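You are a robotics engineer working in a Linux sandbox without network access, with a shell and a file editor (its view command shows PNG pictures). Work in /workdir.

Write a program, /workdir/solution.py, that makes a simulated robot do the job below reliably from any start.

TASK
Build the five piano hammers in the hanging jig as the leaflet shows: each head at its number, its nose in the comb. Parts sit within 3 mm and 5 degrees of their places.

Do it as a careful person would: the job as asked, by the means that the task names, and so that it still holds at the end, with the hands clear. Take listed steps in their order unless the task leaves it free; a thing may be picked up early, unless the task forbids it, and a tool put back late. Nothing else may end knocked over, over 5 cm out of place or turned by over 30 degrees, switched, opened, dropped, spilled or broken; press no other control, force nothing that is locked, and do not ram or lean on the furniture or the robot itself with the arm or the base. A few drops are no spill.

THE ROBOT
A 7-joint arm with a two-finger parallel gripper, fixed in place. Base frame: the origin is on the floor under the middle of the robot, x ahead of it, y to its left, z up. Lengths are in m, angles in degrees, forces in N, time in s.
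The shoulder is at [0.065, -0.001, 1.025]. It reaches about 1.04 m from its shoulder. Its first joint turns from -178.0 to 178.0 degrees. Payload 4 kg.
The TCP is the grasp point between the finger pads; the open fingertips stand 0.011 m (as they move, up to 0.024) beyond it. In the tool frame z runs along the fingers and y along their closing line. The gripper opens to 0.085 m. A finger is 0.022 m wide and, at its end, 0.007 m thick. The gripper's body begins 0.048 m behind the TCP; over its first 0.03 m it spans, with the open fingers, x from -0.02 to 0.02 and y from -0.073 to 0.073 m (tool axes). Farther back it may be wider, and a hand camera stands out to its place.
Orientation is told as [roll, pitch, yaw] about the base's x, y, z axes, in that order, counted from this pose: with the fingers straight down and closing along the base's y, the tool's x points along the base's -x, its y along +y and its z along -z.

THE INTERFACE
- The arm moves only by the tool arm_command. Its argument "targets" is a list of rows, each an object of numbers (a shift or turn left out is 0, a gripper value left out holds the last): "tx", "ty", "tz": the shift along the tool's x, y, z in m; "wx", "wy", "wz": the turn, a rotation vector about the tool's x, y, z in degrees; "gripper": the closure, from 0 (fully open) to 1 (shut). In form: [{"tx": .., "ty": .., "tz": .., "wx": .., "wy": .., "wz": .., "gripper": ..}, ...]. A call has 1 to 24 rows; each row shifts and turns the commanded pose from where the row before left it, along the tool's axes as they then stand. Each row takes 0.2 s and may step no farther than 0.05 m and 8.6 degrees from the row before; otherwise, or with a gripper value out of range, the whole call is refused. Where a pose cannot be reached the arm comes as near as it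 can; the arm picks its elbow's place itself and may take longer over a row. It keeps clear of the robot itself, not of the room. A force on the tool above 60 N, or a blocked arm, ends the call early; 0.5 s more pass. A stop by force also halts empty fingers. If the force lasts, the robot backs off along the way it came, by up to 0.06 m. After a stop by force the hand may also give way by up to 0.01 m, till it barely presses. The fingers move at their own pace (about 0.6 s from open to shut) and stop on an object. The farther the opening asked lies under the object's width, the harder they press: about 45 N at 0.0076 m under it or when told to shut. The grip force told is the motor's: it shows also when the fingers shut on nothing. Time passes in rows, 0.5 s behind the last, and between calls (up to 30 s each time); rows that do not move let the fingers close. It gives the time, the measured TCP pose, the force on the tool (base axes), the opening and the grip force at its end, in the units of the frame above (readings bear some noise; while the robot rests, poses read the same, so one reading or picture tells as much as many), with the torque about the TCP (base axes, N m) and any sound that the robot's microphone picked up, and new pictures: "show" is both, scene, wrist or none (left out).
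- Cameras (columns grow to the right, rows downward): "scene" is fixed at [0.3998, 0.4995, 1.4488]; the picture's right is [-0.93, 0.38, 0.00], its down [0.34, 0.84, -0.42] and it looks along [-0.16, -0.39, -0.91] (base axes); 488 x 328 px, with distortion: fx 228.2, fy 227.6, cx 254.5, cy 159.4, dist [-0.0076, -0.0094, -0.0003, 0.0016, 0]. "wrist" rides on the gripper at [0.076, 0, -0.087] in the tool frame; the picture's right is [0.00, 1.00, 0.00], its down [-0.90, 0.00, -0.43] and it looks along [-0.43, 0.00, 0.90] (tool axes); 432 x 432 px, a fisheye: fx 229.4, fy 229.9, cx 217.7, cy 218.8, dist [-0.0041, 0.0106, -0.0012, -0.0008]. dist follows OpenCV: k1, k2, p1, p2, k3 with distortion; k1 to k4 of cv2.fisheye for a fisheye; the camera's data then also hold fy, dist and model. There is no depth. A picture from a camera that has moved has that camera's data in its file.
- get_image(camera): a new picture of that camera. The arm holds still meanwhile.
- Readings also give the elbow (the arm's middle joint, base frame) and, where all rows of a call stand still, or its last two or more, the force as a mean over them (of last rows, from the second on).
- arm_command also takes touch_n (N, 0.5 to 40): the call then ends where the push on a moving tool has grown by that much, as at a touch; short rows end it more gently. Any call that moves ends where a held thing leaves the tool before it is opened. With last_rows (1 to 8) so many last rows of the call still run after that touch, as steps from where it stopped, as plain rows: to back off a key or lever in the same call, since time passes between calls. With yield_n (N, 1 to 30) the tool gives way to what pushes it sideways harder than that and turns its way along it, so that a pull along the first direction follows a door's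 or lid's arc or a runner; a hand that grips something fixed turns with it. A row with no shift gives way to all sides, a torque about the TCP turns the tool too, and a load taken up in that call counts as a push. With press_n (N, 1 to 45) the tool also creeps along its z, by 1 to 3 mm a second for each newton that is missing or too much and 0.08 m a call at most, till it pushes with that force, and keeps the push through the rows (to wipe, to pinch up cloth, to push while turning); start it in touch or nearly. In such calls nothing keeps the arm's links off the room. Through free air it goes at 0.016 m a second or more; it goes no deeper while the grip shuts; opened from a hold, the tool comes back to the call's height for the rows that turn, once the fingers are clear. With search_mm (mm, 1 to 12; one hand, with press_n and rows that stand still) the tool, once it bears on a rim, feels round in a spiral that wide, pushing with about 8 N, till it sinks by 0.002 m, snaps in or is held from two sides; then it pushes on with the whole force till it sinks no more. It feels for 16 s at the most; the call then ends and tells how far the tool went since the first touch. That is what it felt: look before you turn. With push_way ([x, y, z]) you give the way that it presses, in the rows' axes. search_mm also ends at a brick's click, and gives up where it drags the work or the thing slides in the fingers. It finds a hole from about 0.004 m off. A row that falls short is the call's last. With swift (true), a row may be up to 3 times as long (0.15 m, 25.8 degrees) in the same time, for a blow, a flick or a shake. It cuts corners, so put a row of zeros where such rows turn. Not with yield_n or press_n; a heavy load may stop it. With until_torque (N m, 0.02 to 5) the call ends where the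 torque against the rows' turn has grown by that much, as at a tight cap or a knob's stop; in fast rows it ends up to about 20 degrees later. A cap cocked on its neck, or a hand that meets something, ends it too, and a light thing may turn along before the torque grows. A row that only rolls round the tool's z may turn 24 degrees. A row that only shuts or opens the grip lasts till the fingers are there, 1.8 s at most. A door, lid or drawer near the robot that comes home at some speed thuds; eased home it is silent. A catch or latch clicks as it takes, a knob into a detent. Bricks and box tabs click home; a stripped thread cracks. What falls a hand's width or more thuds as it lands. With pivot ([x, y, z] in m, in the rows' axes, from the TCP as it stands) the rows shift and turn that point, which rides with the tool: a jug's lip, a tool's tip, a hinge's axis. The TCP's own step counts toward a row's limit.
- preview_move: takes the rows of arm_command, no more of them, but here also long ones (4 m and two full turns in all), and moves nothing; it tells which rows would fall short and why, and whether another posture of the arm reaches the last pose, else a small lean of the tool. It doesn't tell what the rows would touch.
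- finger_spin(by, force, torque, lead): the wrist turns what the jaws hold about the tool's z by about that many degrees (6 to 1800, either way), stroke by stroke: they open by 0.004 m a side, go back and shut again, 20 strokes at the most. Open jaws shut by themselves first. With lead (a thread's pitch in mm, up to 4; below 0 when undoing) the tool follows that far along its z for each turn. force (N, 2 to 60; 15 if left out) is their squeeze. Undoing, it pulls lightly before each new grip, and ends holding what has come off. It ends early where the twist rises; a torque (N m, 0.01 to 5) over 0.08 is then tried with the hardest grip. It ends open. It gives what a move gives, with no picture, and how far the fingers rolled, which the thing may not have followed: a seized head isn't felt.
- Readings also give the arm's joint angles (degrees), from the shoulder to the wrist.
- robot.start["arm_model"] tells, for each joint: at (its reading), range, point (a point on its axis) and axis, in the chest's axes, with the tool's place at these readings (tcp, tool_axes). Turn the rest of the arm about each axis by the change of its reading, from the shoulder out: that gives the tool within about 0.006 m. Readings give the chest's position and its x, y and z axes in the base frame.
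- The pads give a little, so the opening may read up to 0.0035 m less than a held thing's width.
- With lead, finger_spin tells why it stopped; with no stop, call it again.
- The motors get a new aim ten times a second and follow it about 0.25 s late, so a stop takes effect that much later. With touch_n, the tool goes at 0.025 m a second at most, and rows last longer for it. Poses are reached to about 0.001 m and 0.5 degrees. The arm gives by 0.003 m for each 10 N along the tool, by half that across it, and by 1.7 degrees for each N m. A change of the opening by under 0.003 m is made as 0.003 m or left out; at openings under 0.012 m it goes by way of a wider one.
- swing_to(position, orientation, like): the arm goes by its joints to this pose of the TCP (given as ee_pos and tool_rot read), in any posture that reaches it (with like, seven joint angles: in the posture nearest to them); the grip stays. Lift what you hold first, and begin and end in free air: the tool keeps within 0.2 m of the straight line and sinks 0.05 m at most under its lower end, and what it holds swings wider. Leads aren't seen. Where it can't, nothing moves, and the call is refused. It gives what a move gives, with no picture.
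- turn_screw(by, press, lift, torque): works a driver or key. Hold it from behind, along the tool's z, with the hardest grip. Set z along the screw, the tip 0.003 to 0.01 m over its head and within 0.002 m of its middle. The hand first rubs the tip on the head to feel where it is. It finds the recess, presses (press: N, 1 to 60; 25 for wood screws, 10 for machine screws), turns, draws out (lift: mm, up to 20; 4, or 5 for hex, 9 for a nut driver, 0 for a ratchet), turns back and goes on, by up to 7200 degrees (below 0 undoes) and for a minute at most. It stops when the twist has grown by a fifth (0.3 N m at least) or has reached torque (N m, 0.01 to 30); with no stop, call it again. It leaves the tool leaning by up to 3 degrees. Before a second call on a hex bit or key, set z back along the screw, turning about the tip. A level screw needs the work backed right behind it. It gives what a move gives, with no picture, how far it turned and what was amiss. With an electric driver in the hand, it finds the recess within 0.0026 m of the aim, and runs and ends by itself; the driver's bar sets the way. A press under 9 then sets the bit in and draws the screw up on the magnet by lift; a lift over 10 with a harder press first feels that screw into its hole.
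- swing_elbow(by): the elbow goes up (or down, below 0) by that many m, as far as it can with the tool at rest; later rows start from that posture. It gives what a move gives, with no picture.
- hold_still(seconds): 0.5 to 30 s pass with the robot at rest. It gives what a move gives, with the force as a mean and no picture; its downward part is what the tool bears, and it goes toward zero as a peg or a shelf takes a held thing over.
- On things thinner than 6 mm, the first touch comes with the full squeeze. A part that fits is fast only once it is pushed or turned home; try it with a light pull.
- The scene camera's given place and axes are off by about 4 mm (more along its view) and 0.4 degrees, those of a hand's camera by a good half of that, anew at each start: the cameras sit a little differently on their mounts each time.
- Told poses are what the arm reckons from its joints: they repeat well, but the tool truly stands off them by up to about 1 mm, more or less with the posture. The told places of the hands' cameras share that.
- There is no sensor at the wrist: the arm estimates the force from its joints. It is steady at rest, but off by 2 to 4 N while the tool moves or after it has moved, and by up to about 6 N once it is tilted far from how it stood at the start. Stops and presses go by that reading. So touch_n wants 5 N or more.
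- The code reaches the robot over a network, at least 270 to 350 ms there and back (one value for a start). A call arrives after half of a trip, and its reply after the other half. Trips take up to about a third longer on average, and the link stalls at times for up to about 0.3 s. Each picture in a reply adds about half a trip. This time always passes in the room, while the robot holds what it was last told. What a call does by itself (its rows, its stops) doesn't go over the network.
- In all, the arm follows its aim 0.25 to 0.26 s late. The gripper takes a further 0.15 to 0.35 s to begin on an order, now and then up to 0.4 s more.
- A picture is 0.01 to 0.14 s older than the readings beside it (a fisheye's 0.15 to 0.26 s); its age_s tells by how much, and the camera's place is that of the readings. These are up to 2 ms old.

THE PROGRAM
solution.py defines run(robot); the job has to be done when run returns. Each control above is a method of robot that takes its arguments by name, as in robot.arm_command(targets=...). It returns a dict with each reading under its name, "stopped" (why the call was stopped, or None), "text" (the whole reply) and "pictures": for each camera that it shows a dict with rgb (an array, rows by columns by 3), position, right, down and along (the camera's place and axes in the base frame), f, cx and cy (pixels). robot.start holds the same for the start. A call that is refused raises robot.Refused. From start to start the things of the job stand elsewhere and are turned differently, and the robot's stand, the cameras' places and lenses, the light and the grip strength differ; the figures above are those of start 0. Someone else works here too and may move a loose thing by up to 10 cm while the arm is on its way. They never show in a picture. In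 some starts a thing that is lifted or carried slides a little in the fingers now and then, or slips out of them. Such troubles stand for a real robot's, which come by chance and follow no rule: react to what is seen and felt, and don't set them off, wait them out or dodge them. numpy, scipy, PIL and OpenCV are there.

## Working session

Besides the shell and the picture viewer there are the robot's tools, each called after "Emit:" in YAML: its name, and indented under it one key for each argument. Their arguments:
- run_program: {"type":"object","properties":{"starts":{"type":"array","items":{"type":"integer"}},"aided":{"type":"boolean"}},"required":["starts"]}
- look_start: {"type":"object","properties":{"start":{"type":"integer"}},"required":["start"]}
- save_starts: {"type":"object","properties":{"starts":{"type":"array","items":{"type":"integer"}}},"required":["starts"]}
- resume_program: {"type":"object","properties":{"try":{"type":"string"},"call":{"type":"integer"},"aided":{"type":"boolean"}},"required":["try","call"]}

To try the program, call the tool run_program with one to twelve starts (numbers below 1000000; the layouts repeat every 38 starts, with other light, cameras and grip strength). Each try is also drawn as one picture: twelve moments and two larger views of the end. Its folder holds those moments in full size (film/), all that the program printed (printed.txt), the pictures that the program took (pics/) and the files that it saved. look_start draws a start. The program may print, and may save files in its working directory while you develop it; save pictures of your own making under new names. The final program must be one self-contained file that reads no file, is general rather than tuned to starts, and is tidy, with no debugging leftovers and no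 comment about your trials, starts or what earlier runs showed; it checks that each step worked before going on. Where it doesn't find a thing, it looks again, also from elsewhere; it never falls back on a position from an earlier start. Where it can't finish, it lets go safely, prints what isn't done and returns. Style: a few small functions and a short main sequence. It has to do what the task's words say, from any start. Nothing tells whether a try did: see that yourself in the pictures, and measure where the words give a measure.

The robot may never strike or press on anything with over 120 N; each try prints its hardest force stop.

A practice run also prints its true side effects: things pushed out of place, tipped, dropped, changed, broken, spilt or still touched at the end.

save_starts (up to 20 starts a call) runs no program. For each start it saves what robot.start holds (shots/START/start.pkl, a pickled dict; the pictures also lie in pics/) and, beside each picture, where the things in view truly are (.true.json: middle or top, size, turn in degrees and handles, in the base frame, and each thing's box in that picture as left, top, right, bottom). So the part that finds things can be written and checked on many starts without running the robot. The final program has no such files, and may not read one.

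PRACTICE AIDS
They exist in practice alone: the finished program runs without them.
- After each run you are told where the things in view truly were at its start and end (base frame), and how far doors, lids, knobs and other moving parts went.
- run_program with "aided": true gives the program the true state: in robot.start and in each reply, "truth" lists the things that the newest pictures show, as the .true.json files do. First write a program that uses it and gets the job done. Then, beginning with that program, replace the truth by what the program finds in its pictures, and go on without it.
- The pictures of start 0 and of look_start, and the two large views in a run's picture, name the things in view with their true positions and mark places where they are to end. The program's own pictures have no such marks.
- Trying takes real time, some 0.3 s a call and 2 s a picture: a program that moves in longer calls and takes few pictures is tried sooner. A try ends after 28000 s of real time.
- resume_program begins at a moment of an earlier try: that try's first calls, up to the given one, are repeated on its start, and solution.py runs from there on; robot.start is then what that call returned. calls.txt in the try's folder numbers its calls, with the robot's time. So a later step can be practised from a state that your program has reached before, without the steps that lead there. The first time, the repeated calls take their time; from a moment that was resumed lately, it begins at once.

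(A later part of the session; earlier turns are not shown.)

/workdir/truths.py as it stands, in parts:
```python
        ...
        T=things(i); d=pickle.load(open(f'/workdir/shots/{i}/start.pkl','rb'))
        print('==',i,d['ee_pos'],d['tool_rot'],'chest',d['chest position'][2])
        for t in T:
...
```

View /workdir/v/a.png

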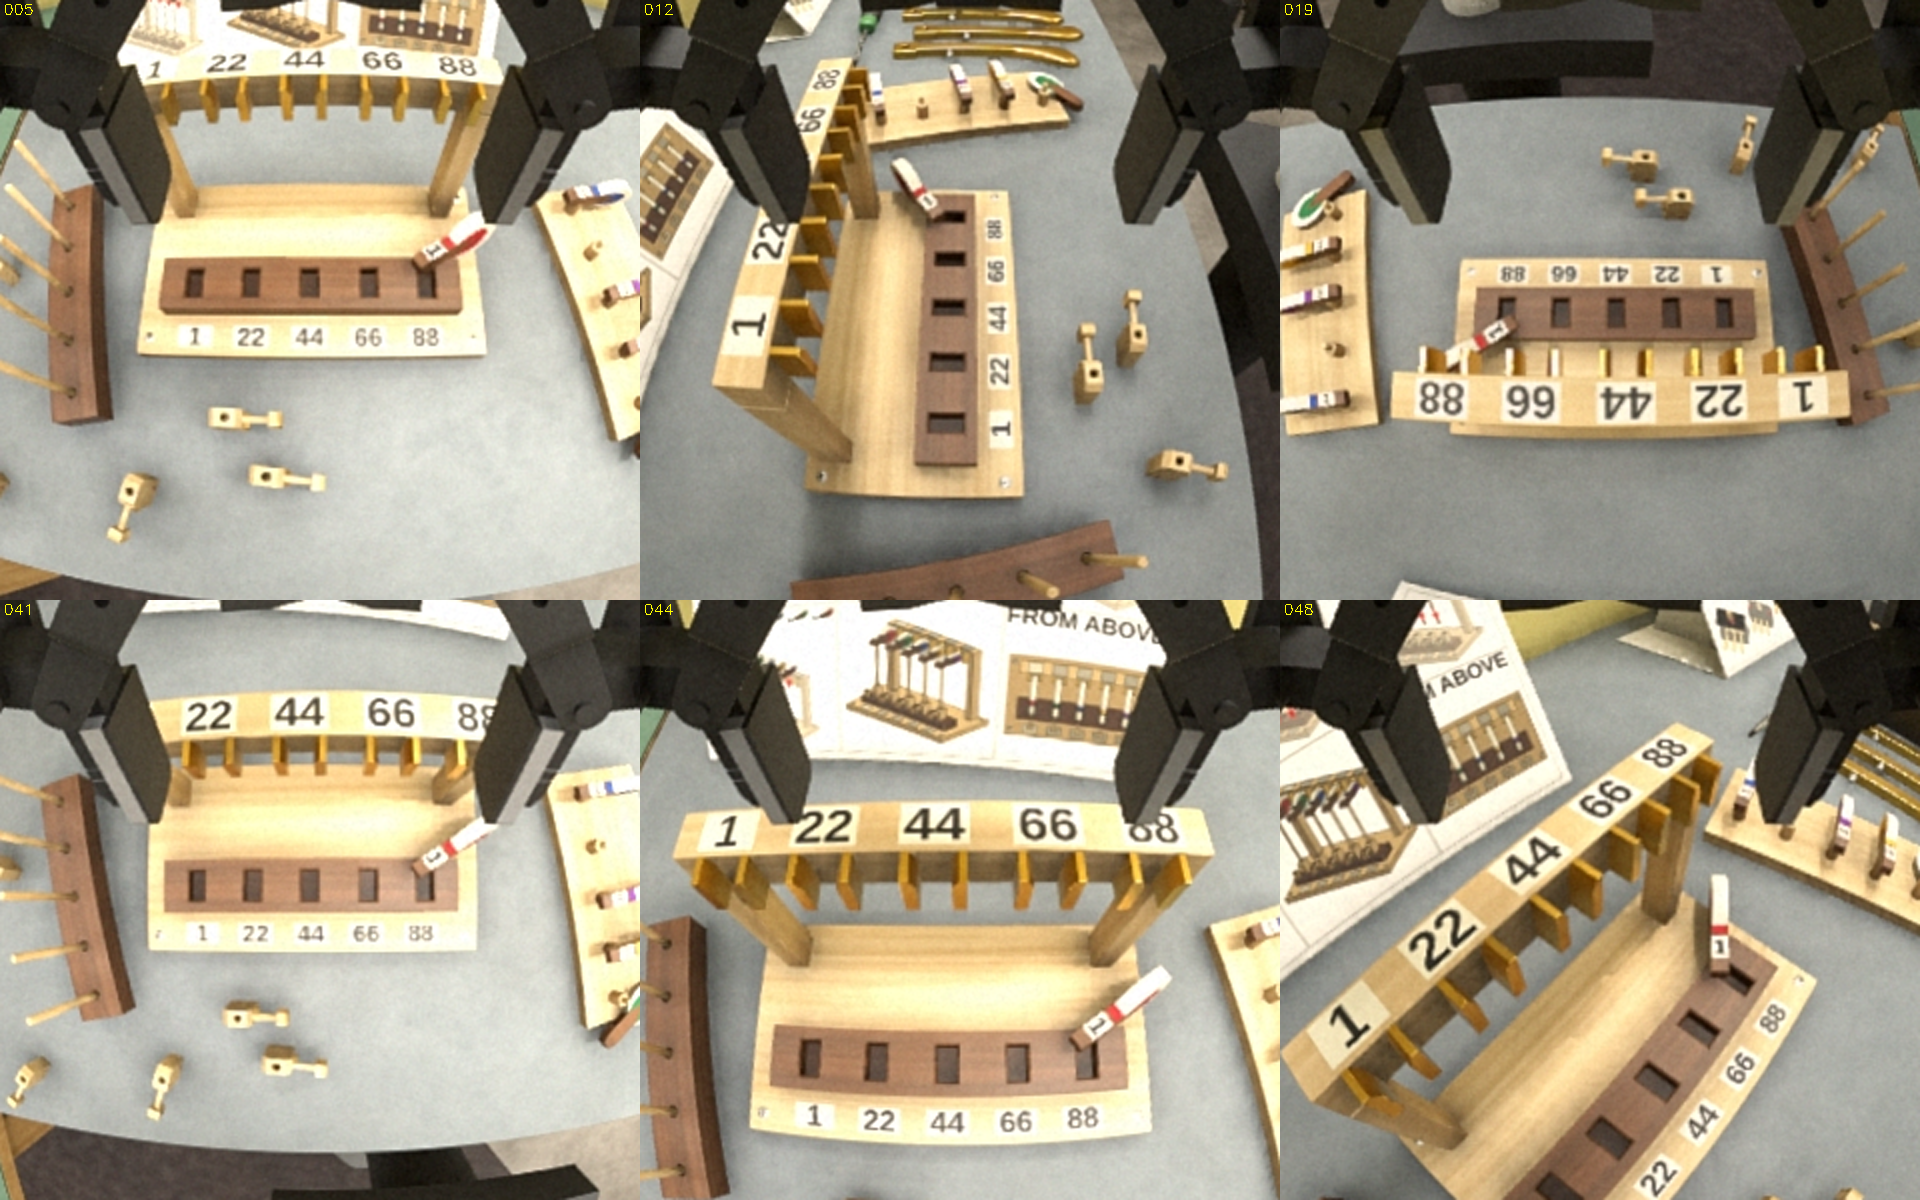

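View /workdir/v/b.png

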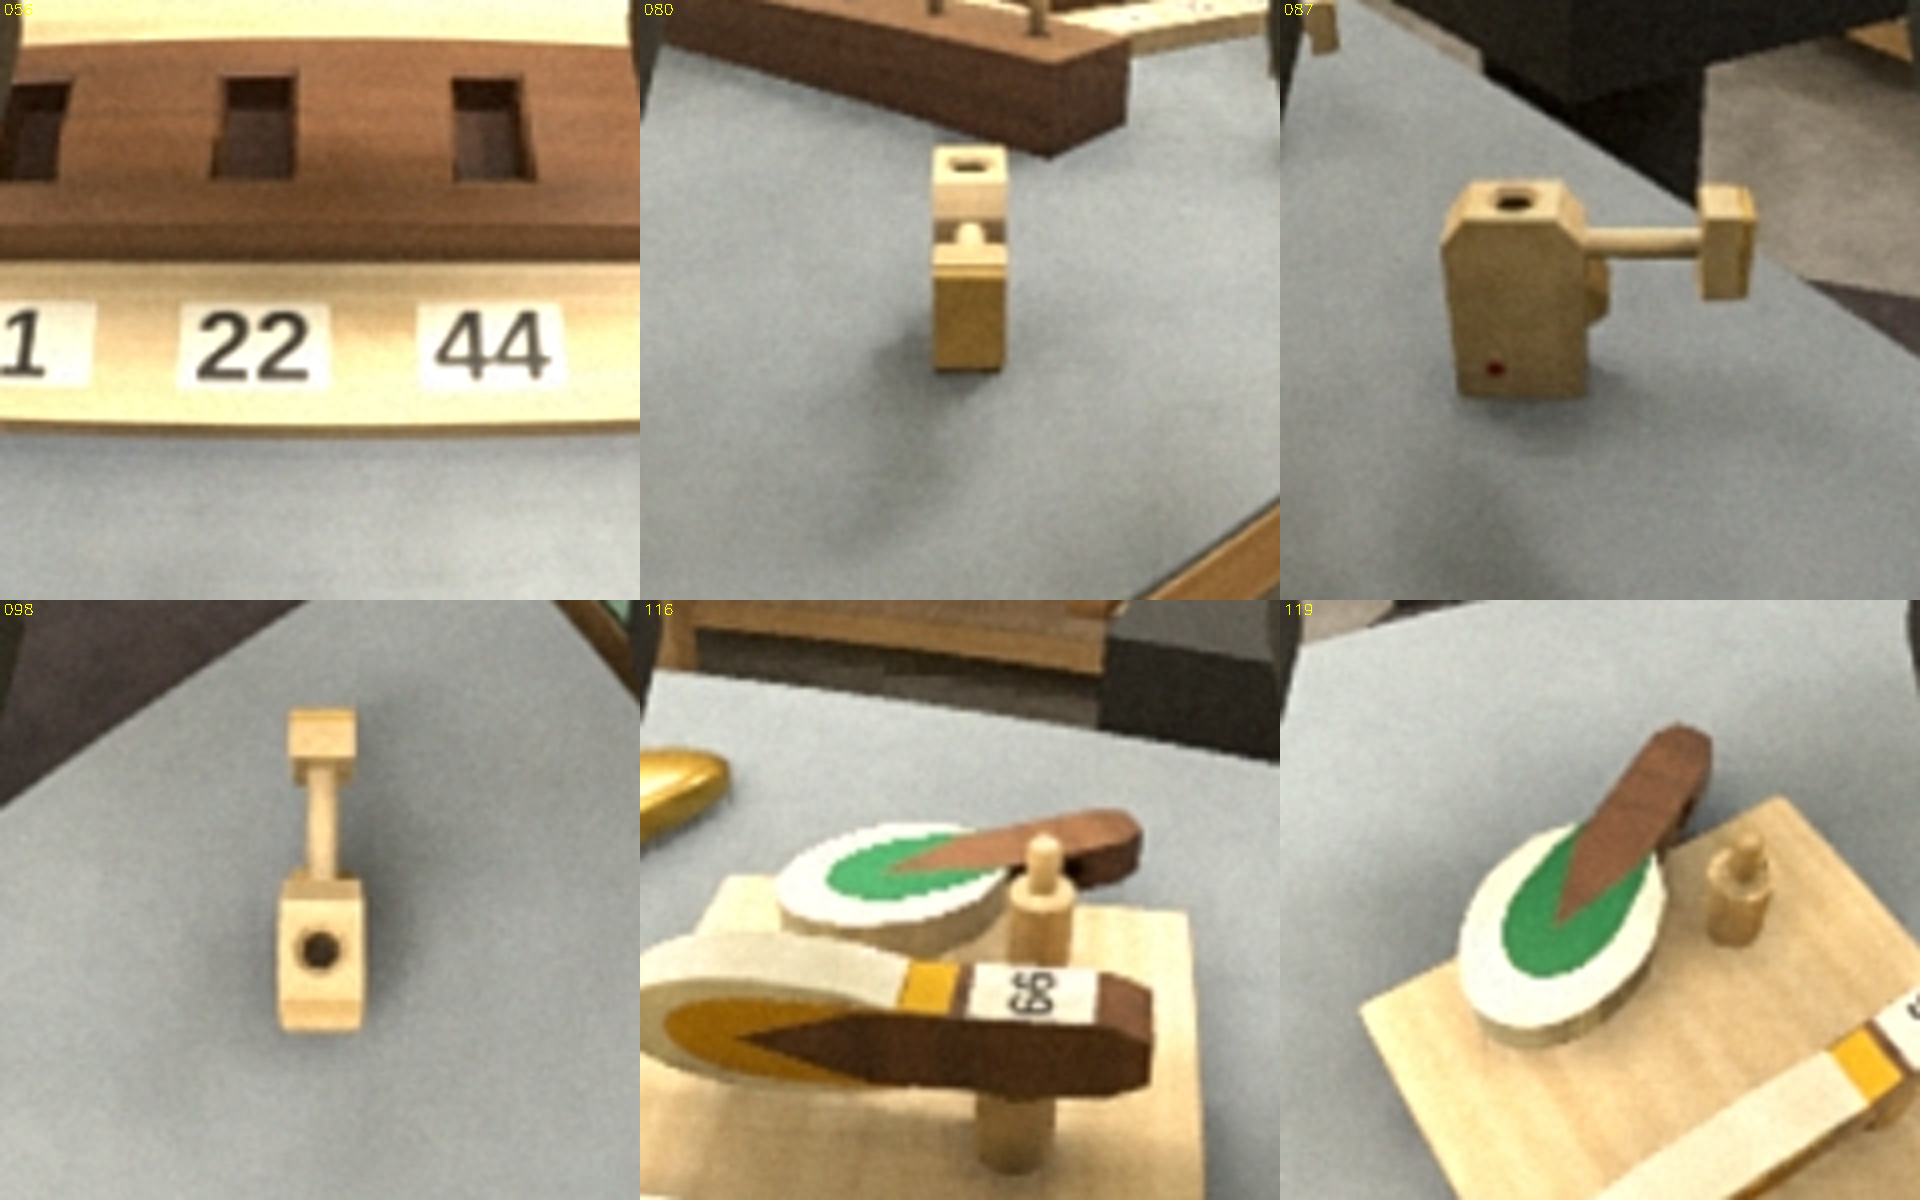

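```bash
cd /workdir; cat > geo.py <<'E'
import numpy as np, cv2, pickle
from scipy.spatial.transform import Rotation as Rot
def pose(p=(0,0,0),R=np.eye(3)):
    T=np.eye(4);T[:3,:3]=R;T[:3,3]=p;return T
def rz(a): return Rot.from_euler('z',a,degrees=True).as_matrix()
def twist(v): return pose(v[:3],Rot.from_rotvec(v[3:]).as_matrix())
def app(T,P): return np.asarray(P)@T[:3,:3].T+T[:3,3]
class View:
    def __init__(s,pic):
        s.pic=pic; s.rgb=pic['rgb']
        R=np.array([pic['right'],pic['down'],pic['along']]).T
        s.T0=pose(pic['position'],Rot.from_matrix(R).as_matrix()); s.fix=np.eye(4)
    @property
    def T(s): return s.T0@s.fix
    def lens(s,c):
        p=s.pic;k=p['dist']
        r=np.hypot(c[...,0],c[...,1])+1e-12
        if p['model']=='fisheye':
            t=np.arctan2(r,c[...,2]);t2=t*t
            g=t*(1+t2*(k[0]+t2*(k[1]+t2*(k[2]+t2*k[3]))))/r
            x,y=c[...,0]*g,c[...,1]*g
        else:
            z=np.maximum(c[...,2],.3*r);x,y=c[...,0]/z,c[...,1]/z;r2=x*x+y*y
            g=1+np.minimum(r2,2)*(k[0]+np.minimum(r2,2)*k[1])
            x,y=x*g+2*k[2]*x*y+k[3]*(r2+2*x*x),y*g+k[2]*(r2+2*y*y)+2*k[3]*x*y
        return np.stack([p['f']*x+p['cx'],p['fy']*y+p['cy']],-1)
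    def proj(s,P):
        T=s.T;return s.lens((np.asarray(P)-T[:3,3])@T[:3,:3])
    def ortho(s,T,xr,yr,res):
        "picture of plane z=0 of frame T; columns = x, rows = -y"
        X,Y=np.meshgrid(np.arange(xr[0],xr[1],res),np.arange(yr[1],yr[0],-res))
        uv=s.proj(app(T,np.stack([X,Y,0*X],-1))).astype(np.float32)
        return cv2.remap(s.rgb,uv[...,0],uv[...,1],cv2.INTER_CUBIC)
def grid(im,xr,yr,res,step=.005):
    im=im.copy();o=im.copy()
    for x in np.arange(np.ceil(xr[0]/step)*step,xr[1],step):
        c=int(round((x-xr[0])/res));cv2.line(o,(c,0),(c,im.shape[0]),(0,0,255),1)
        if round(x/step)%2==0: cv2.putText(im,'%d'%round(x*1000),(c+1,11),0,.4,(0,0,255));cv2.putText(o,'%d'%round(x*1000),(c+1,11),0,.4,(0,0,255))
    for y in np.arange(np.ceil(yr[0]/step)*step,yr[1],step):
        c=int(round((yr[1]-y)/res));cv2.line(o,(0,c),(im.shape[1],c),(0,0,255),1)
        if round(y/step)%2==0: cv2.putText(im,'%d'%round(y*1000),(1,c-1),0,.4,(0,0,255));cv2.putText(o,'%d'%round(y*1000),(1,c-1),0,.4,(0,0,255))
    return cv2.addWeighted(im,.7,o,.3,0)
def save(f,im): cv2.imwrite(f,im[...,::-1])
def load(run):
    L=pickle.load(open(run+'/log.pkl','rb'));out=[]
    for tag,r,rd in L:
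        v=View(r['pictures']['wrist']);v.tag=tag;v.truth=r.get('truth');v.rd=rd;out.append(v)
    return out
E
python3 - <<'E'
from geo import *
V=load('runs/005_start0')
ims=[]
xr,yr=(-.13,.13),(-.06,.11)
for i,z in ((10,.764),(4,.764),(10,.752),(4,.752)):
    T=pose([.463,.16,z],rz(-90))
    ims.append(grid(V[i].ortho(T,xr,yr,.0003),xr,yr,.0003,.01))
save('v/a.png',np.vstack([np.hstack(ims[:2]),np.hstack(ims[2:])]))
E
```

```text
(no output)
```

View /workdir/v/a.png

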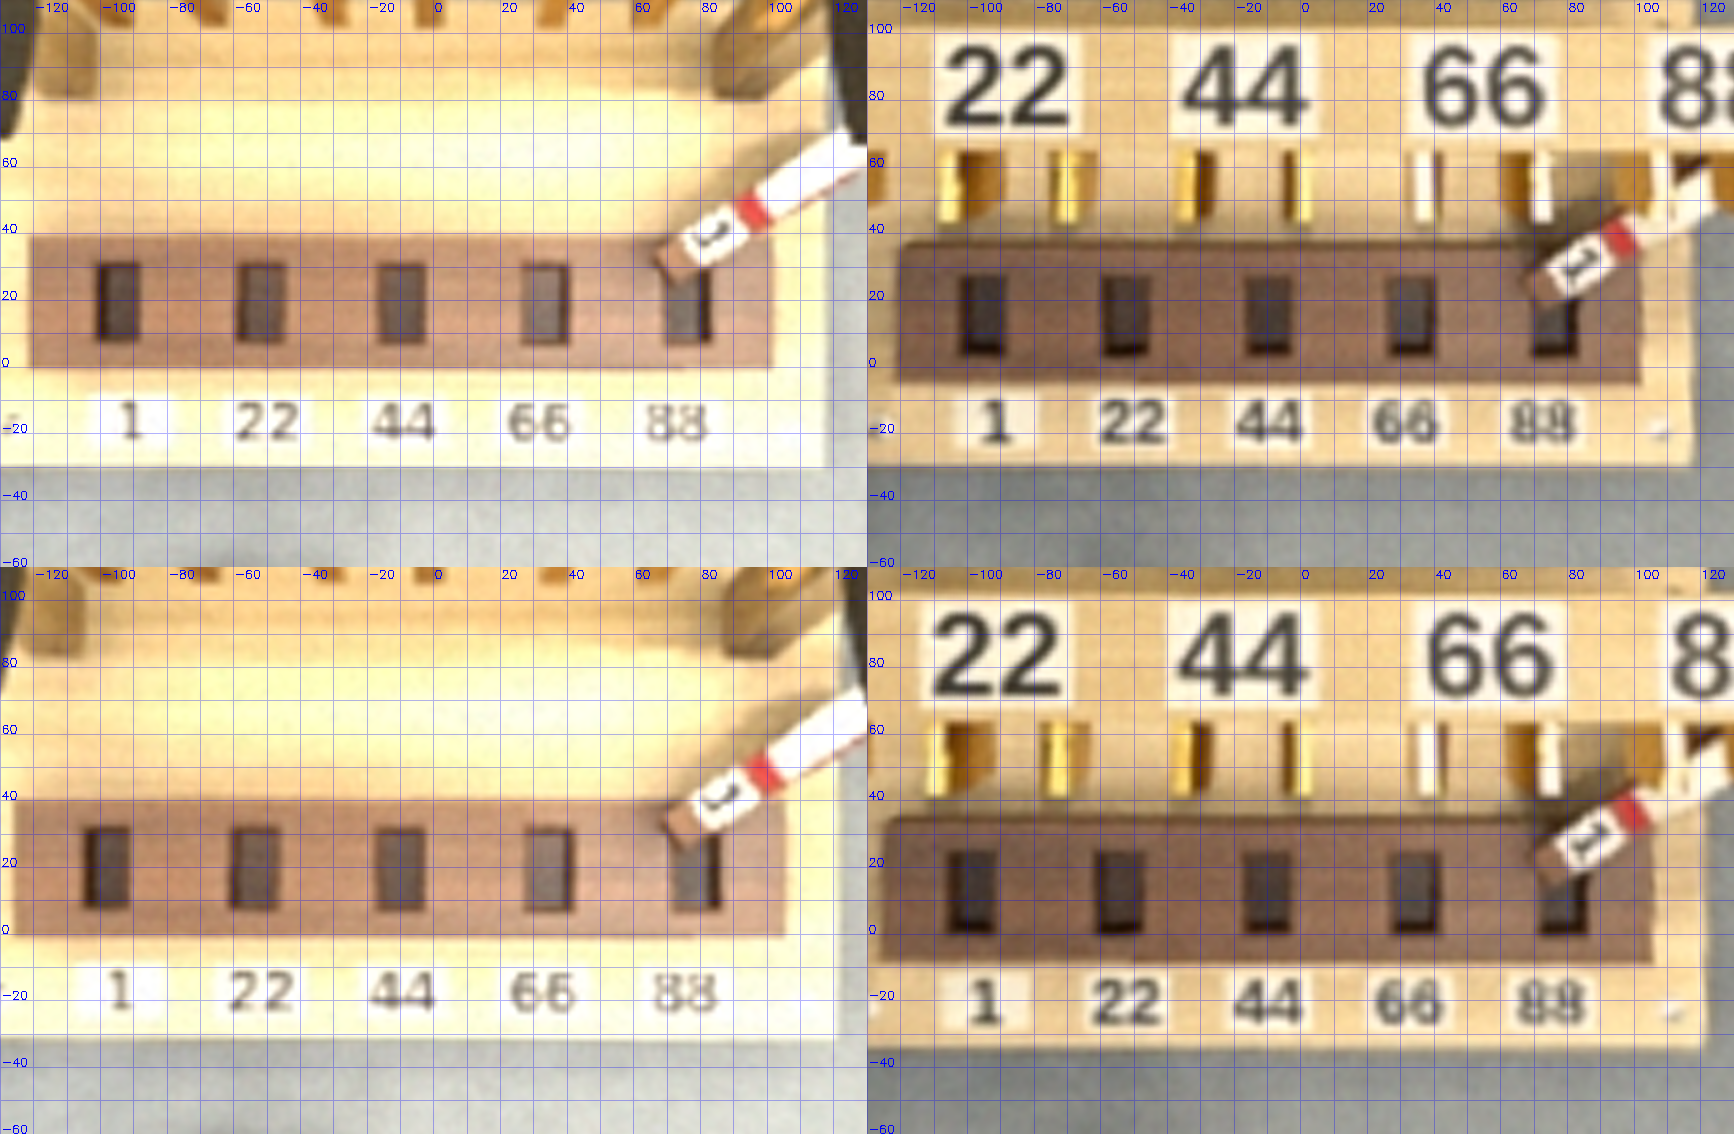

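```bash
cd /workdir; cat >> geo.py <<'E'
from scipy.optimize import least_squares
def tri(obs):
    r=least_squares(lambda P:np.concatenate([v.proj(P)-np.array(uv) for v,uv in obs]),[.5,.1,.8]);return r.x.round(4),np.abs(r.fun).max().round(1)
E
python3 - <<'E'
from geo import *
V=load('runs/005_start0')
off={0:(0,0),2:(640,0),4:(1280,0),10:(0,600),11:(640,600),12:(1280,600)}
def o(i,x,y): return V[i],(379.75-(x-off[i][0])/2-.25,369.75-(y-off[i][1])/2-.25)
print('bar FL',tri([o(11,675,853),o(2,762,388),o(4,1846,372)]))
print('bar BL',tri([o(11,684,812),o(2,713,384),o(4,1850,418)]))
print('bar FR',tri([o(11,1213,852),o(2,852,60),o(4,1394,372),o(12,1712,735)]))
print('bar BR',tri([o(11,1204,812),o(2,820,60),o(4,1390,420),o(12,1682,723)]))
print('base FL',tri([o(11,751,1128),o(2,1024,495),o(4,1766,261),o(0,138,353)]))
print('base FR',tri([o(11,1151,1130),o(2,1006,191),o(4,1462,261),o(0,486,353),o(12,1816,978)]))
print('base BL',tri([o(2,806,489),o(4,1776,432)]))
print('rail FL',tri([o(11,770,1089),o(2,977,463),o(4,1753,289),o(0,160,305)]))
print('rail BL',tri([o(11,775,1025),o(2,915,462),o(0,165,259)]))
print('post L front inner foot',tri([o(11,808,965),o(2,852,441),o(0,194,216)]))
print('post L front outer foot',tri([o(11,788,965),o(2,850,461),o(0,178,216)]))
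E
```

```text
bar FL (array([0.5441, 0.278 , 0.9057]), np.float64(2.1))
bar BL (array([0.5651, 0.2786, 0.9065]), np.float64(1.0))
bar FR (array([0.5429, 0.0617, 0.9077]), np.float64(1.6))
bar BR (array([0.5643, 0.0581, 0.9046]), np.float64(1.7))
base FL (array([0.4311, 0.2984, 0.7557]), np.float64(0.4))
base FR (array([0.432 , 0.0404, 0.7554]), np.float64(0.5))
base BL (array([0.5746, 0.2984, 0.7528]), np.float64(0.2))
rail FL (array([0.4611, 0.2785, 0.7724]), np.float64(1.2))
rail BL (array([0.4999, 0.279 , 0.7715]), np.float64(0.4))
post L front inner foot (array([0.5438, 0.2645, 0.7598]), np.float64(0.4))
post L front outer foot (array([0.5434, 0.2783, 0.7612]), np.float64(0.2))
```

```bash
cd /workdir; cat > fitlib.py <<'E'
from geo import *
from scipy.ndimage import map_coordinates
class Shape:
    "edges with a fixed number of samples, so that dimensions can be fitted; units mm"
    def __init__(s): s.P=[];s.D=[];s.r=[];s.solids=[];s.tag=[];s.N=[]
    def line(s,a,b,n,tag='',r=0,N=None):
        a,b=np.array(a,float),np.array(b,float)
        for t in (np.arange(n)+1)/(n+1):
            s.P.append(a+(b-a)*t);s.D.append((b-a)/np.linalg.norm(b-a));s.r.append(r);s.tag.append(tag);s.N.append(N if N is not None else (0,0,0))
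    def loop(s,pts,ns,tag='',N=None):
        for i in range(len(pts)):
            if ns[i%len(ns)]: s.line(pts[i],pts[(i+1)%len(pts)],ns[i%len(ns)],tag,N=N)
    def prism(s,poly,lo,hi,axis,ns,nv,tag='',caps=(1,1)):
        poly=np.array(poly,float)
        f=lambda h:np.insert(poly,axis,h,1)
        A,B=f(lo),f(hi)
        for c,X in zip(caps,(A,B)):
            if c: s.loop(X,ns,tag)
        for i,(a,b) in enumerate(zip(A,B)):
            if nv[i%len(nv)]: s.line(a,b,nv[i%len(nv)],tag)
        from scipy.spatial import ConvexHull
        s.solids.append(np.unique(ConvexHull(np.vstack([A,B])/1000).equations.round(9),axis=0))
    def box(s,x,y,z,ns=(3,3),nv=(2,),tag='',caps=(1,1)):
        s.prism([(x[0],y[0]),(x[1],y[0]),(x[1],y[1]),(x[0],y[1])],z[0],z[1],2,ns,nv,tag,caps)
    def done(s):
        s.P=np.array(s.P)/1000;s.D=np.array(s.D);s.r=np.array(s.r)/1000;s.tag=np.array(s.tag);s.N=np.array(s.N,float);return s
def hidden(P,c,solids,eps=2e-4):
    h=np.zeros(len(P),bool);d=c-P
    for E in solids:
        a=P@E[:,:3].T+E[:,3]+eps;b=d@E[:,:3].T
        with np.errstate(all='ignore'): t=-a/b
        lo=np.where(b<0,t,0).max(1);hi=np.where(b>0,t,1).min(1)
        h|=np.maximum(lo,0)<np.minimum(hi,1)
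    return h
def pts(m,T,v):
    c=app(np.linalg.inv(T),v.T[:3,3]);w=np.cross(m.D,c-m.P);w/=np.linalg.norm(w,axis=1)[:,None]
    return m.P+w*m.r[:,None],c
def blackmask(v):
    if not hasattr(v,'mask'):
        g=cv2.GaussianBlur(v.rgb,(0,0),1).astype(int)
        m=np.zeros(g.shape[:2],np.uint8)
        L=np.array([(0,215),(110,250),(135,256),(156,256),(163,286),(148,330),(140,345),(216,345)]);R=L*[-1,1]+[438,0]
        cv2.fillPoly(m,[np.vstack([L,R[::-1],[(432,432),(0,432)]]).astype(np.int32)],1)
        v.mask=m>0
    return v.mask
def measure(m,T,v,L=4,mask=True):
    P,c=pts(m,T,v)
    ok=~hidden(P,c,m.solids)&(((c-P)*m.N).sum(1)>=0)
    uv=v.proj(app(T,P));t=v.proj(app(T,P+m.D*1e-3))-uv
    ln=np.linalg.norm(t,axis=1);t/=ln[:,None]+1e-9;n=t[:,::-1]*[1,-1]
    ok&=(np.hypot(*(uv-216).T)<225)&(uv>4).all(1)&(uv<427).all(1)&(ln>.2)
    ii=np.clip(uv.round().astype(int),0,431)
    if mask: ok&=~blackmask(v)[ii[:,1],ii[:,0]]
    if not hasattr(v,'sm'): v.sm=cv2.GaussianBlur(v.rgb.astype(np.float32),(0,0),.6)
    s=np.arange(-L-1,L+1.01,.25)
    prof=0
    for k in (-1,0,1):
        g=(uv[:,None]+n[:,None]*s[None,:,None]+k*t[:,None]).astype(np.float32)
        prof=prof+cv2.remap(v.sm,g[...,0],g[...,1],cv2.INTER_CUBIC)/3
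    G=np.linalg.norm(prof[:,4:]-prof[:,:-4],axis=2);s=s[2:-2]
    pk=(G[:,1:-1]>=G[:,:-2])&(G[:,1:-1]>G[:,2:])
    sc=np.where(pk,np.sqrt(G[:,1:-1])*np.exp(-.5*(s[1:-1]/L*1.3)**2),0);j=sc.argmax(1)+1;I=np.arange(len(j))
    a,b,cc=G[I,j-1],G[I,j],G[I,j+1]
    d=s[j]+.25*.5*(a-cc)/np.minimum(a-2*b+cc,-1e-6)
    ok&=(sc.max(1)>0)&(b>8)
    return ok,uv+n*d[:,None],n,np.minimum(b/30,1),uv
def draw(v,ms,box,s=5):
    im=cv2.resize(v.rgb,None,fx=s,fy=s,interpolation=cv2.INTER_CUBIC)
    for ok,q,n,w,uv in ms:
        for a in uv[ok]: cv2.circle(im,tuple(((a+.5)*s-.5).round().astype(int)),1,(255,0,255),-1)
    return im[box[1]*s:box[3]*s,box[0]*s:box[2]*s][::-1,::-1]
def calib(make,dims,free,items,fix=None,Ls=(4,3,2,2,1.5),pv=.0004,verbose=True):
    """items: list of [T, views, mask of free pose dof]"""
    allv=list({id(v):v for it in items for v in it[1]}.values())
    fixv=np.zeros(6) if fix is None else fix.copy()
    dv=np.zeros((len(allv),3));T0={id(v):v.T0.copy() for v in allv}
    def setup(x):
        d=dict(dims);d.update(zip(free,x[:len(free)]));k=len(free)
        Ts=[]
        for it in items:
            Ts.append(it[0]@twist(x[k:k+6]*it[2]/1000));k+=6
        F=twist(x[k:k+6]/1000);k+=6
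        for v in allv:
            v.fix=F;v.T0=T0[id(v)].copy();v.T0[:3,3]+=x[k:k+3]/1000;k+=3
        return make(d),Ts,d
    x=np.r_[[dims[f] for f in free],np.zeros(6*len(items)),fixv,dv.ravel()].astype(float);x0=x.copy()
    sig=np.r_[np.ones(len(free))*5,np.ones(6*len(items))*100,[2.5]*3+[5]*3 if fix is None else [.1]*3+[.3]*3,np.ones(dv.size)*pv*1000]
    for L in Ls:
        m,Ts,d=setup(x)
        M=[[measure(m,T,v,L) for v in it[1]] for T,it in zip(Ts,items)]
        def res(x):
            m,Ts,d=setup(x);r=[]
            for T,it,Ms in zip(Ts,items,M):
                for v,(ok,q,n,w,_) in zip(it[1],Ms):
                    P,c=pts(m,T,v);r.append((((v.proj(app(T,P))-q)*n).sum(1)*w)[ok])
            return np.concatenate(r)
        for _ in range(2):
            r=res(x);J=np.array([(res(x+np.eye(len(x))[i]*.01)-r)/.01 for i in range(len(x))]).T
            dx=np.zeros(len(x))
            for _ in range(6):
                e=r+J@dx;W=1/(1+(e/(.2*L))**2)/.6**2
                H=J.T@(J*W[:,None])+np.diag(sig**-2.);dx=-np.linalg.solve(H,J.T@(W*r)+(x-x0)/sig**2)
            x=x+dx
    m,Ts,d=setup(x);r=res(x);sd=np.sqrt(np.diag(np.linalg.inv(H)));k=len(free)+6*len(items)
    if verbose:
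        print('n',len(r),'med',np.median(abs(r)).round(3));print({f:(round(float(d[f]),2),round(float(s),2)) for f,s in zip(free,sd)})
        print('fix',x[k:k+6].round(2),sd[k:k+6].round(2),'view rms',x[k+6:].std().round(2))
        for T in Ts: print(T[:3,3].round(4),Rot.from_matrix(T[:3,:3]).as_euler('ZYX',degrees=True).round(2))
    return m,Ts,d,x[k:k+6]
E
cat > caljig.py <<'E'
from fitlib import *
def jig(d):
    g=type('o',(),d);s=Shape()
    s.box((g.bx0,g.bx1),(-g.by,g.by),(0,g.bz),(10,16),(0,),'base')
    s.box((g.rx0,g.rx1),(-g.ry,g.ry),(g.bz,g.rz),(5,16),(2,),'rail')
    s.box((g.cx0,g.cx1),(-g.cy,g.cy),(g.cz0,g.cz1),(3,14),(2,),'bar')
    for y in (-1,1): s.box((g.px0,g.px1),(y*g.py0,y*g.py1),(g.bz,g.cz0),(2,2),(8,),'post',(1,0))
    for k in range(-2,3):
        y=k*g.pitch
        s.loop([(-g.hx,y-g.hy,g.rz),(g.hx,y-g.hy,g.rz),(g.hx,y+g.hy,g.rz),(-g.hx,y+g.hy,g.rz)],(5,3),'pocket')
        s.loop([(g.lx0,y-g.ly,g.bz),(g.lx1,y-g.ly,g.bz),(g.lx1,y+g.ly,g.bz),(g.lx0,y+g.ly,g.bz)],(2,3),'label')
        for e in (-1,1): s.box((g.tx,g.cx0),(y+e*g.ty0,y+e*g.ty1),(g.tz0,g.tz1),(2,0),(3,),'tooth')
    return s.done()
dims=dict(bx0=-50,bx1=95,by=129,bz=15,rx0=-19,rx1=19,ry=109,rz=31,cx0=63,cx1=83,cy=109,cz0=140,cz1=166,px0=63,px1=83,py0=95,py1=109,pitch=41,hx=11.5,hy=7,lx0=-41,lx1=-26,ly=12,tx=51,ty0=7.5,ty1=10.5,tz0=140,tz1=164)
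if __name__=='__main__':
    V=load('runs/005_start0')[:16]
    T=pose([.4805,.1693,.74],rz(0))
    m,Ts,d,fx=calib(jig,dims,list(dims),[[T,V,np.array([1,1,0,0,0,1])]],Ls=(6,5,4,3,3,2,2,1.5))
    pickle.dump((d,Ts,fx),open('jigfit.pkl','wb'))
    ims=[draw(V[i],[measure(m,Ts[0],V[i],2)],(60,90,370,340),3) for i in (2,11,12,13)]
    save('v/a.png',np.vstack([np.hstack(ims[:2]),np.hstack(ims[2:])]))
E
time python3 caljig.py
```

```text
n 5810 med 0.172
{'bx0': (-49.9, 0.11), 'bx1': (94.39, 0.16), 'by': (129.67, 0.19), 'bz': (12.25, 0.29), 'rx0': (-19.86, 0.08), 'rx1': (19.87, 0.09), 'ry': (109.98, 0.17), 'rz': (27.86, 0.29), 'cx0': (62.37, 0.12), 'cx1': (84.44, 0.15), 'cy': (109.8, 0.18), 'cz0': (137.68, 0.4), 'cz1': (162.26, 0.33), 'px0': (62.83, 0.14), 'px1': (84.64, 0.18), 'py0': (95.42, 0.17), 'py1': (109.83, 0.2), 'pitch': (42.0, 0.06), 'hx': (11.98, 0.06), 'hy': (7.01, 0.04), 'lx0': (-42.38, 0.11), 'lx1': (-29.78, 0.1), 'ly': (9.26, 0.07), 'tx': (50.1, 0.1), 'ty0': (6.59, 0.05), 'ty1': (11.98, 0.04), 'tz0': (138.88, 0.34), 'tz1': (162.42, 0.33)}
fix [-0.53 -1.96  2.45 -1.36  1.21 -1.91] [0.15 0.18 0.45 0.36 0.4  0.77] view rms 0.16
[0.4804 0.1695 0.74  ] [-0.02  0.    0.  ]
real	0m30.651s
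user	0m32.464s
sys	0m0.331s
```

View /workdir/v/a.png

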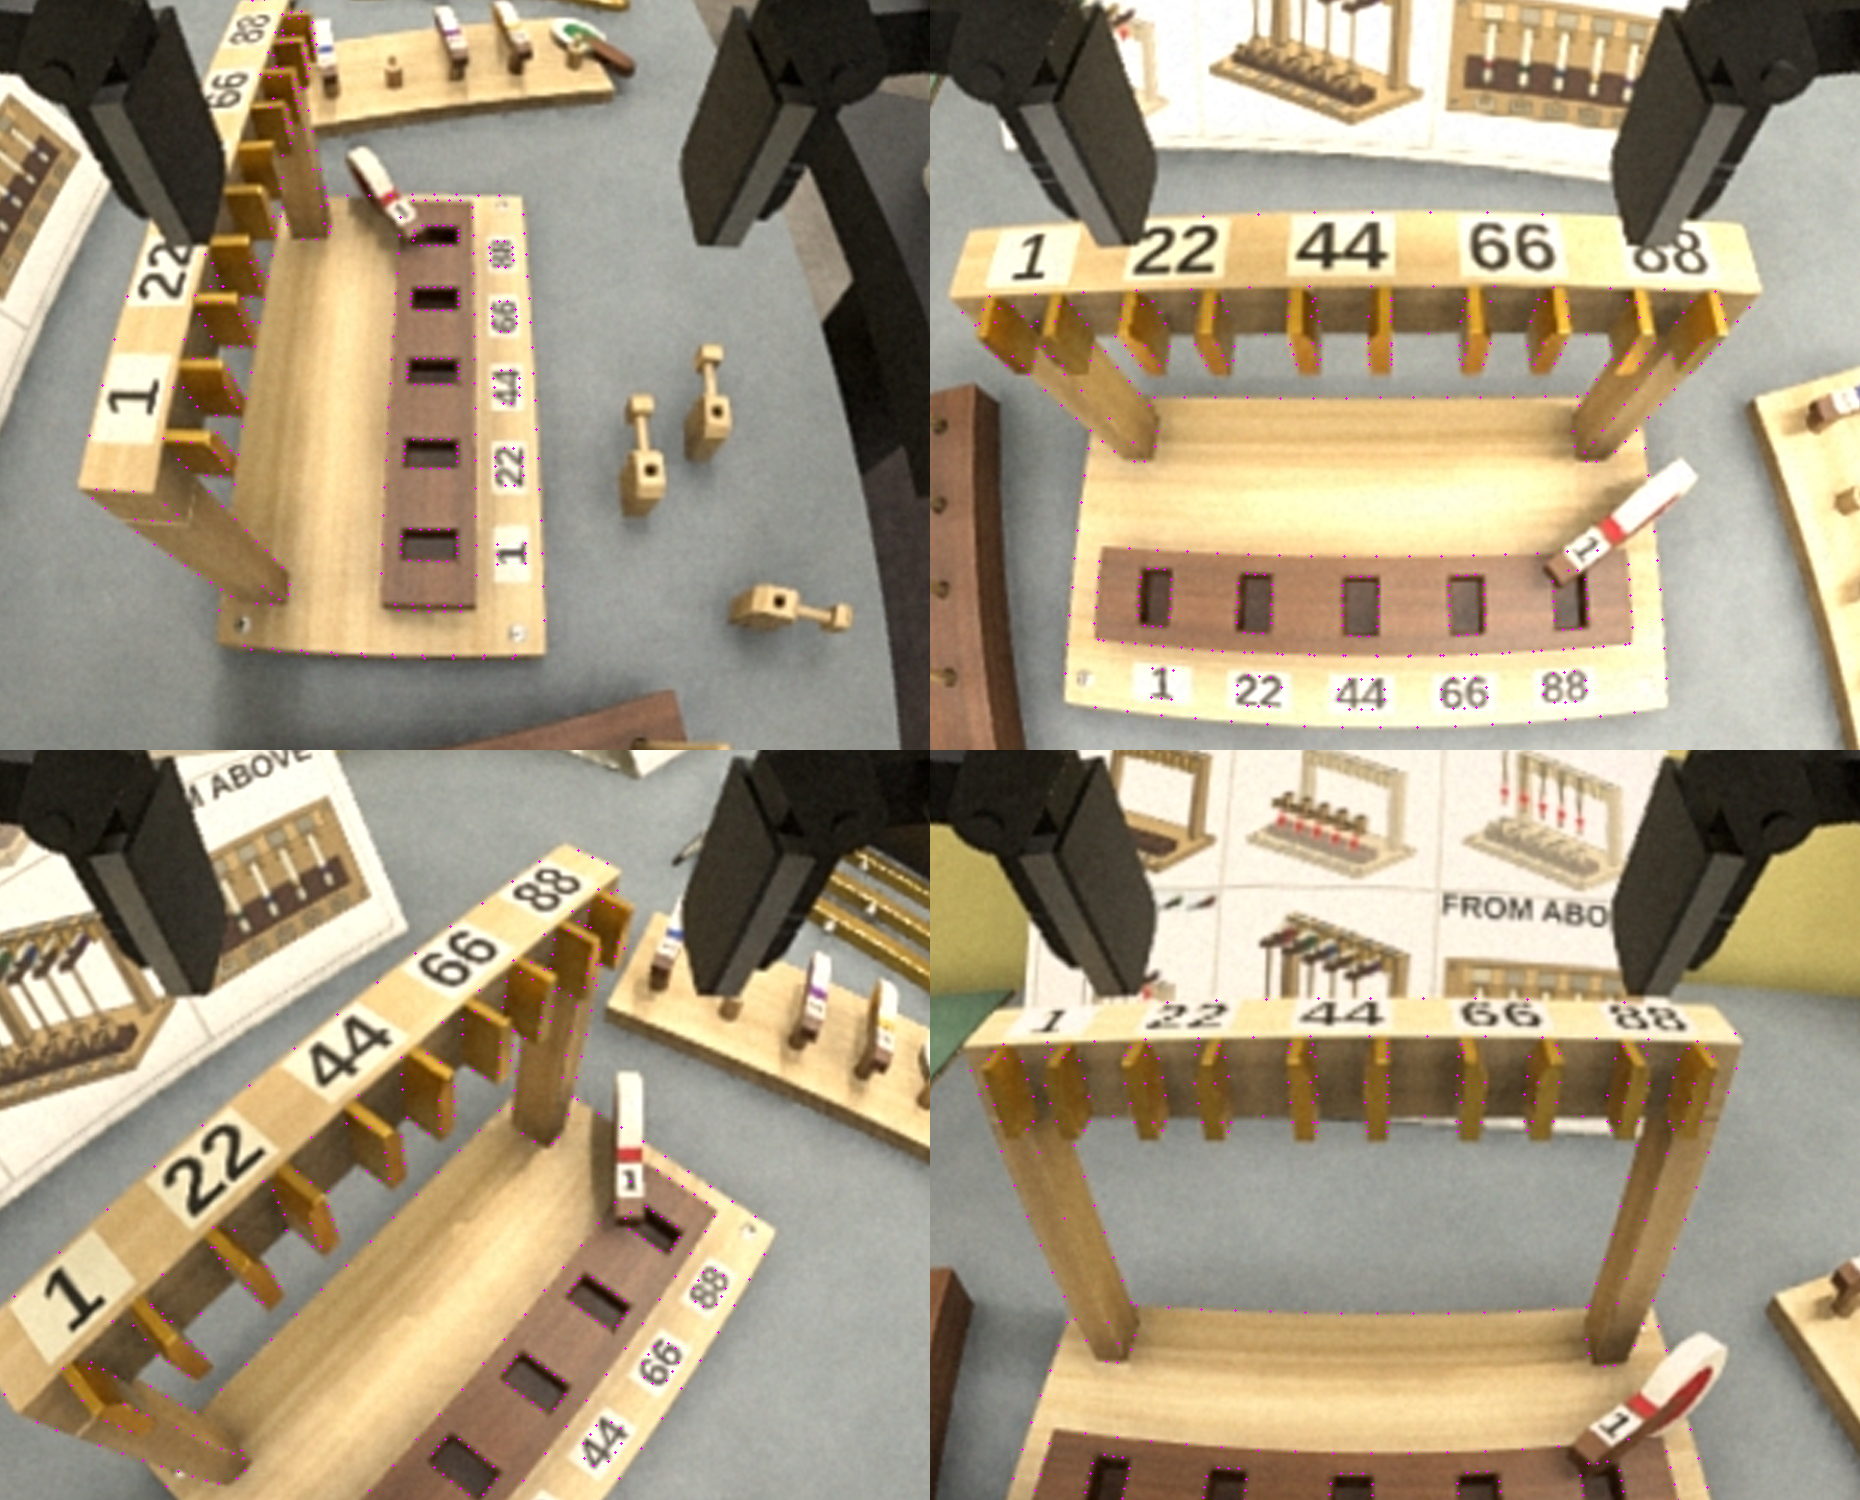

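```bash
cd /workdir; python3 - <<'E'
from fitlib import *
V=load('runs/005_start0');d,Ts,fx=pickle.load(open('jigfit.pkl','rb'))
for v in V: v.fix=twist(fx/1000)
# butt: yaw -126, catcher along local -y
side=np.array([[0,0,-1],[-1,0,0],[0,1,0.]])   # plane x = -y_local, plane y = z
T=pose([.302,.434,.74],rz(-126))@pose([-.006,0,0],side)
xr,yr=(-.03,.03),(-.004,.042)
a=grid(V[22].ortho(T,xr,yr,.0001),xr,yr,.0001)
T=pose([.302,.434,.776],rz(-126-90))
b=grid(V[25].ortho(T,xr,(-.023,.023),.0001),xr,(-.023,.023),.0001)
xr,yr=(-.045,.045),(-.023,.023)
T=pose([.368,-.114,.765],rz(118-90+180))
c=grid(V[26].ortho(T,xr,yr,.0001),xr,yr,.0001)
T=pose([.368,-.114,.765],rz(118-90+180))
e=grid(V[27].ortho(T,xr,yr,.0001),xr,yr,.0001)
im=np.zeros((930,1810,3),np.uint8)
for X,(r,k) in zip((a,b,c,e),((0,0),(0,620),(465,0),(465,905))): im[r:r+X.shape[0],k:k+X.shape[1]]=X
save('v/a.png',im)
E
```

```text
(no output)
```

View /workdir/v/a.png

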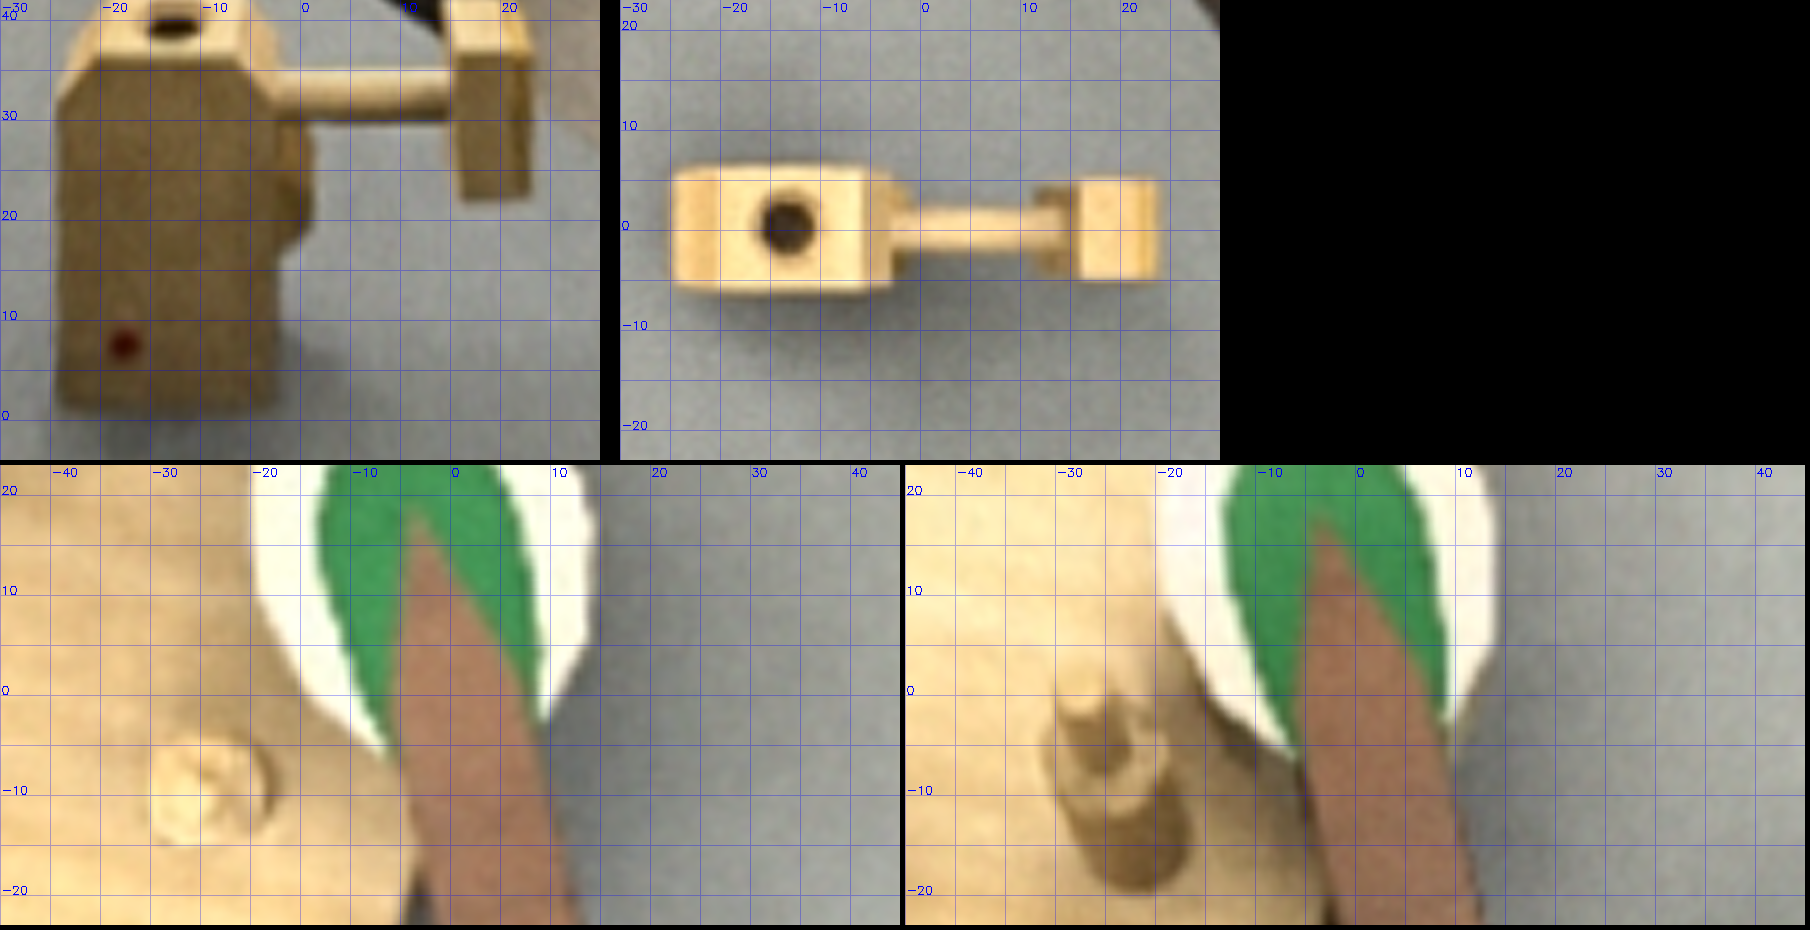

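```bash
cd /workdir; python3 - <<'E'
from fitlib import *
V=load('runs/005_start0');d,Ts,fx=pickle.load(open('jigfit.pkl','rb'))
for v in V: v.fix=twist(fx/1000)
xr,yr=(-.045,.045),(-.023,.023)
T=pose([.368,-.114,.765],rz(309))
c=grid(V[26].ortho(T,xr,yr,.0001),xr,yr,.0001)
side=np.array([[0,0,1],[1,0,0],[0,1,0.]])   # plane x = +y_local, plane y = z
ims=[c]
for i,p in ((29,[.432,-.105,.778]),(31,[.475,-.096,.778]),(31,[.561,-.078,.778])):
    T=pose(p,rz(-168))@pose([-.0055,0,0],side)
    ims.append(grid(V[i].ortho(T,xr,yr,.0001),xr,yr,.0001))
save('v/a.png',np.vstack([np.hstack(ims[:2]),np.hstack(ims[2:])]))
E
```

```text
(no output)
```

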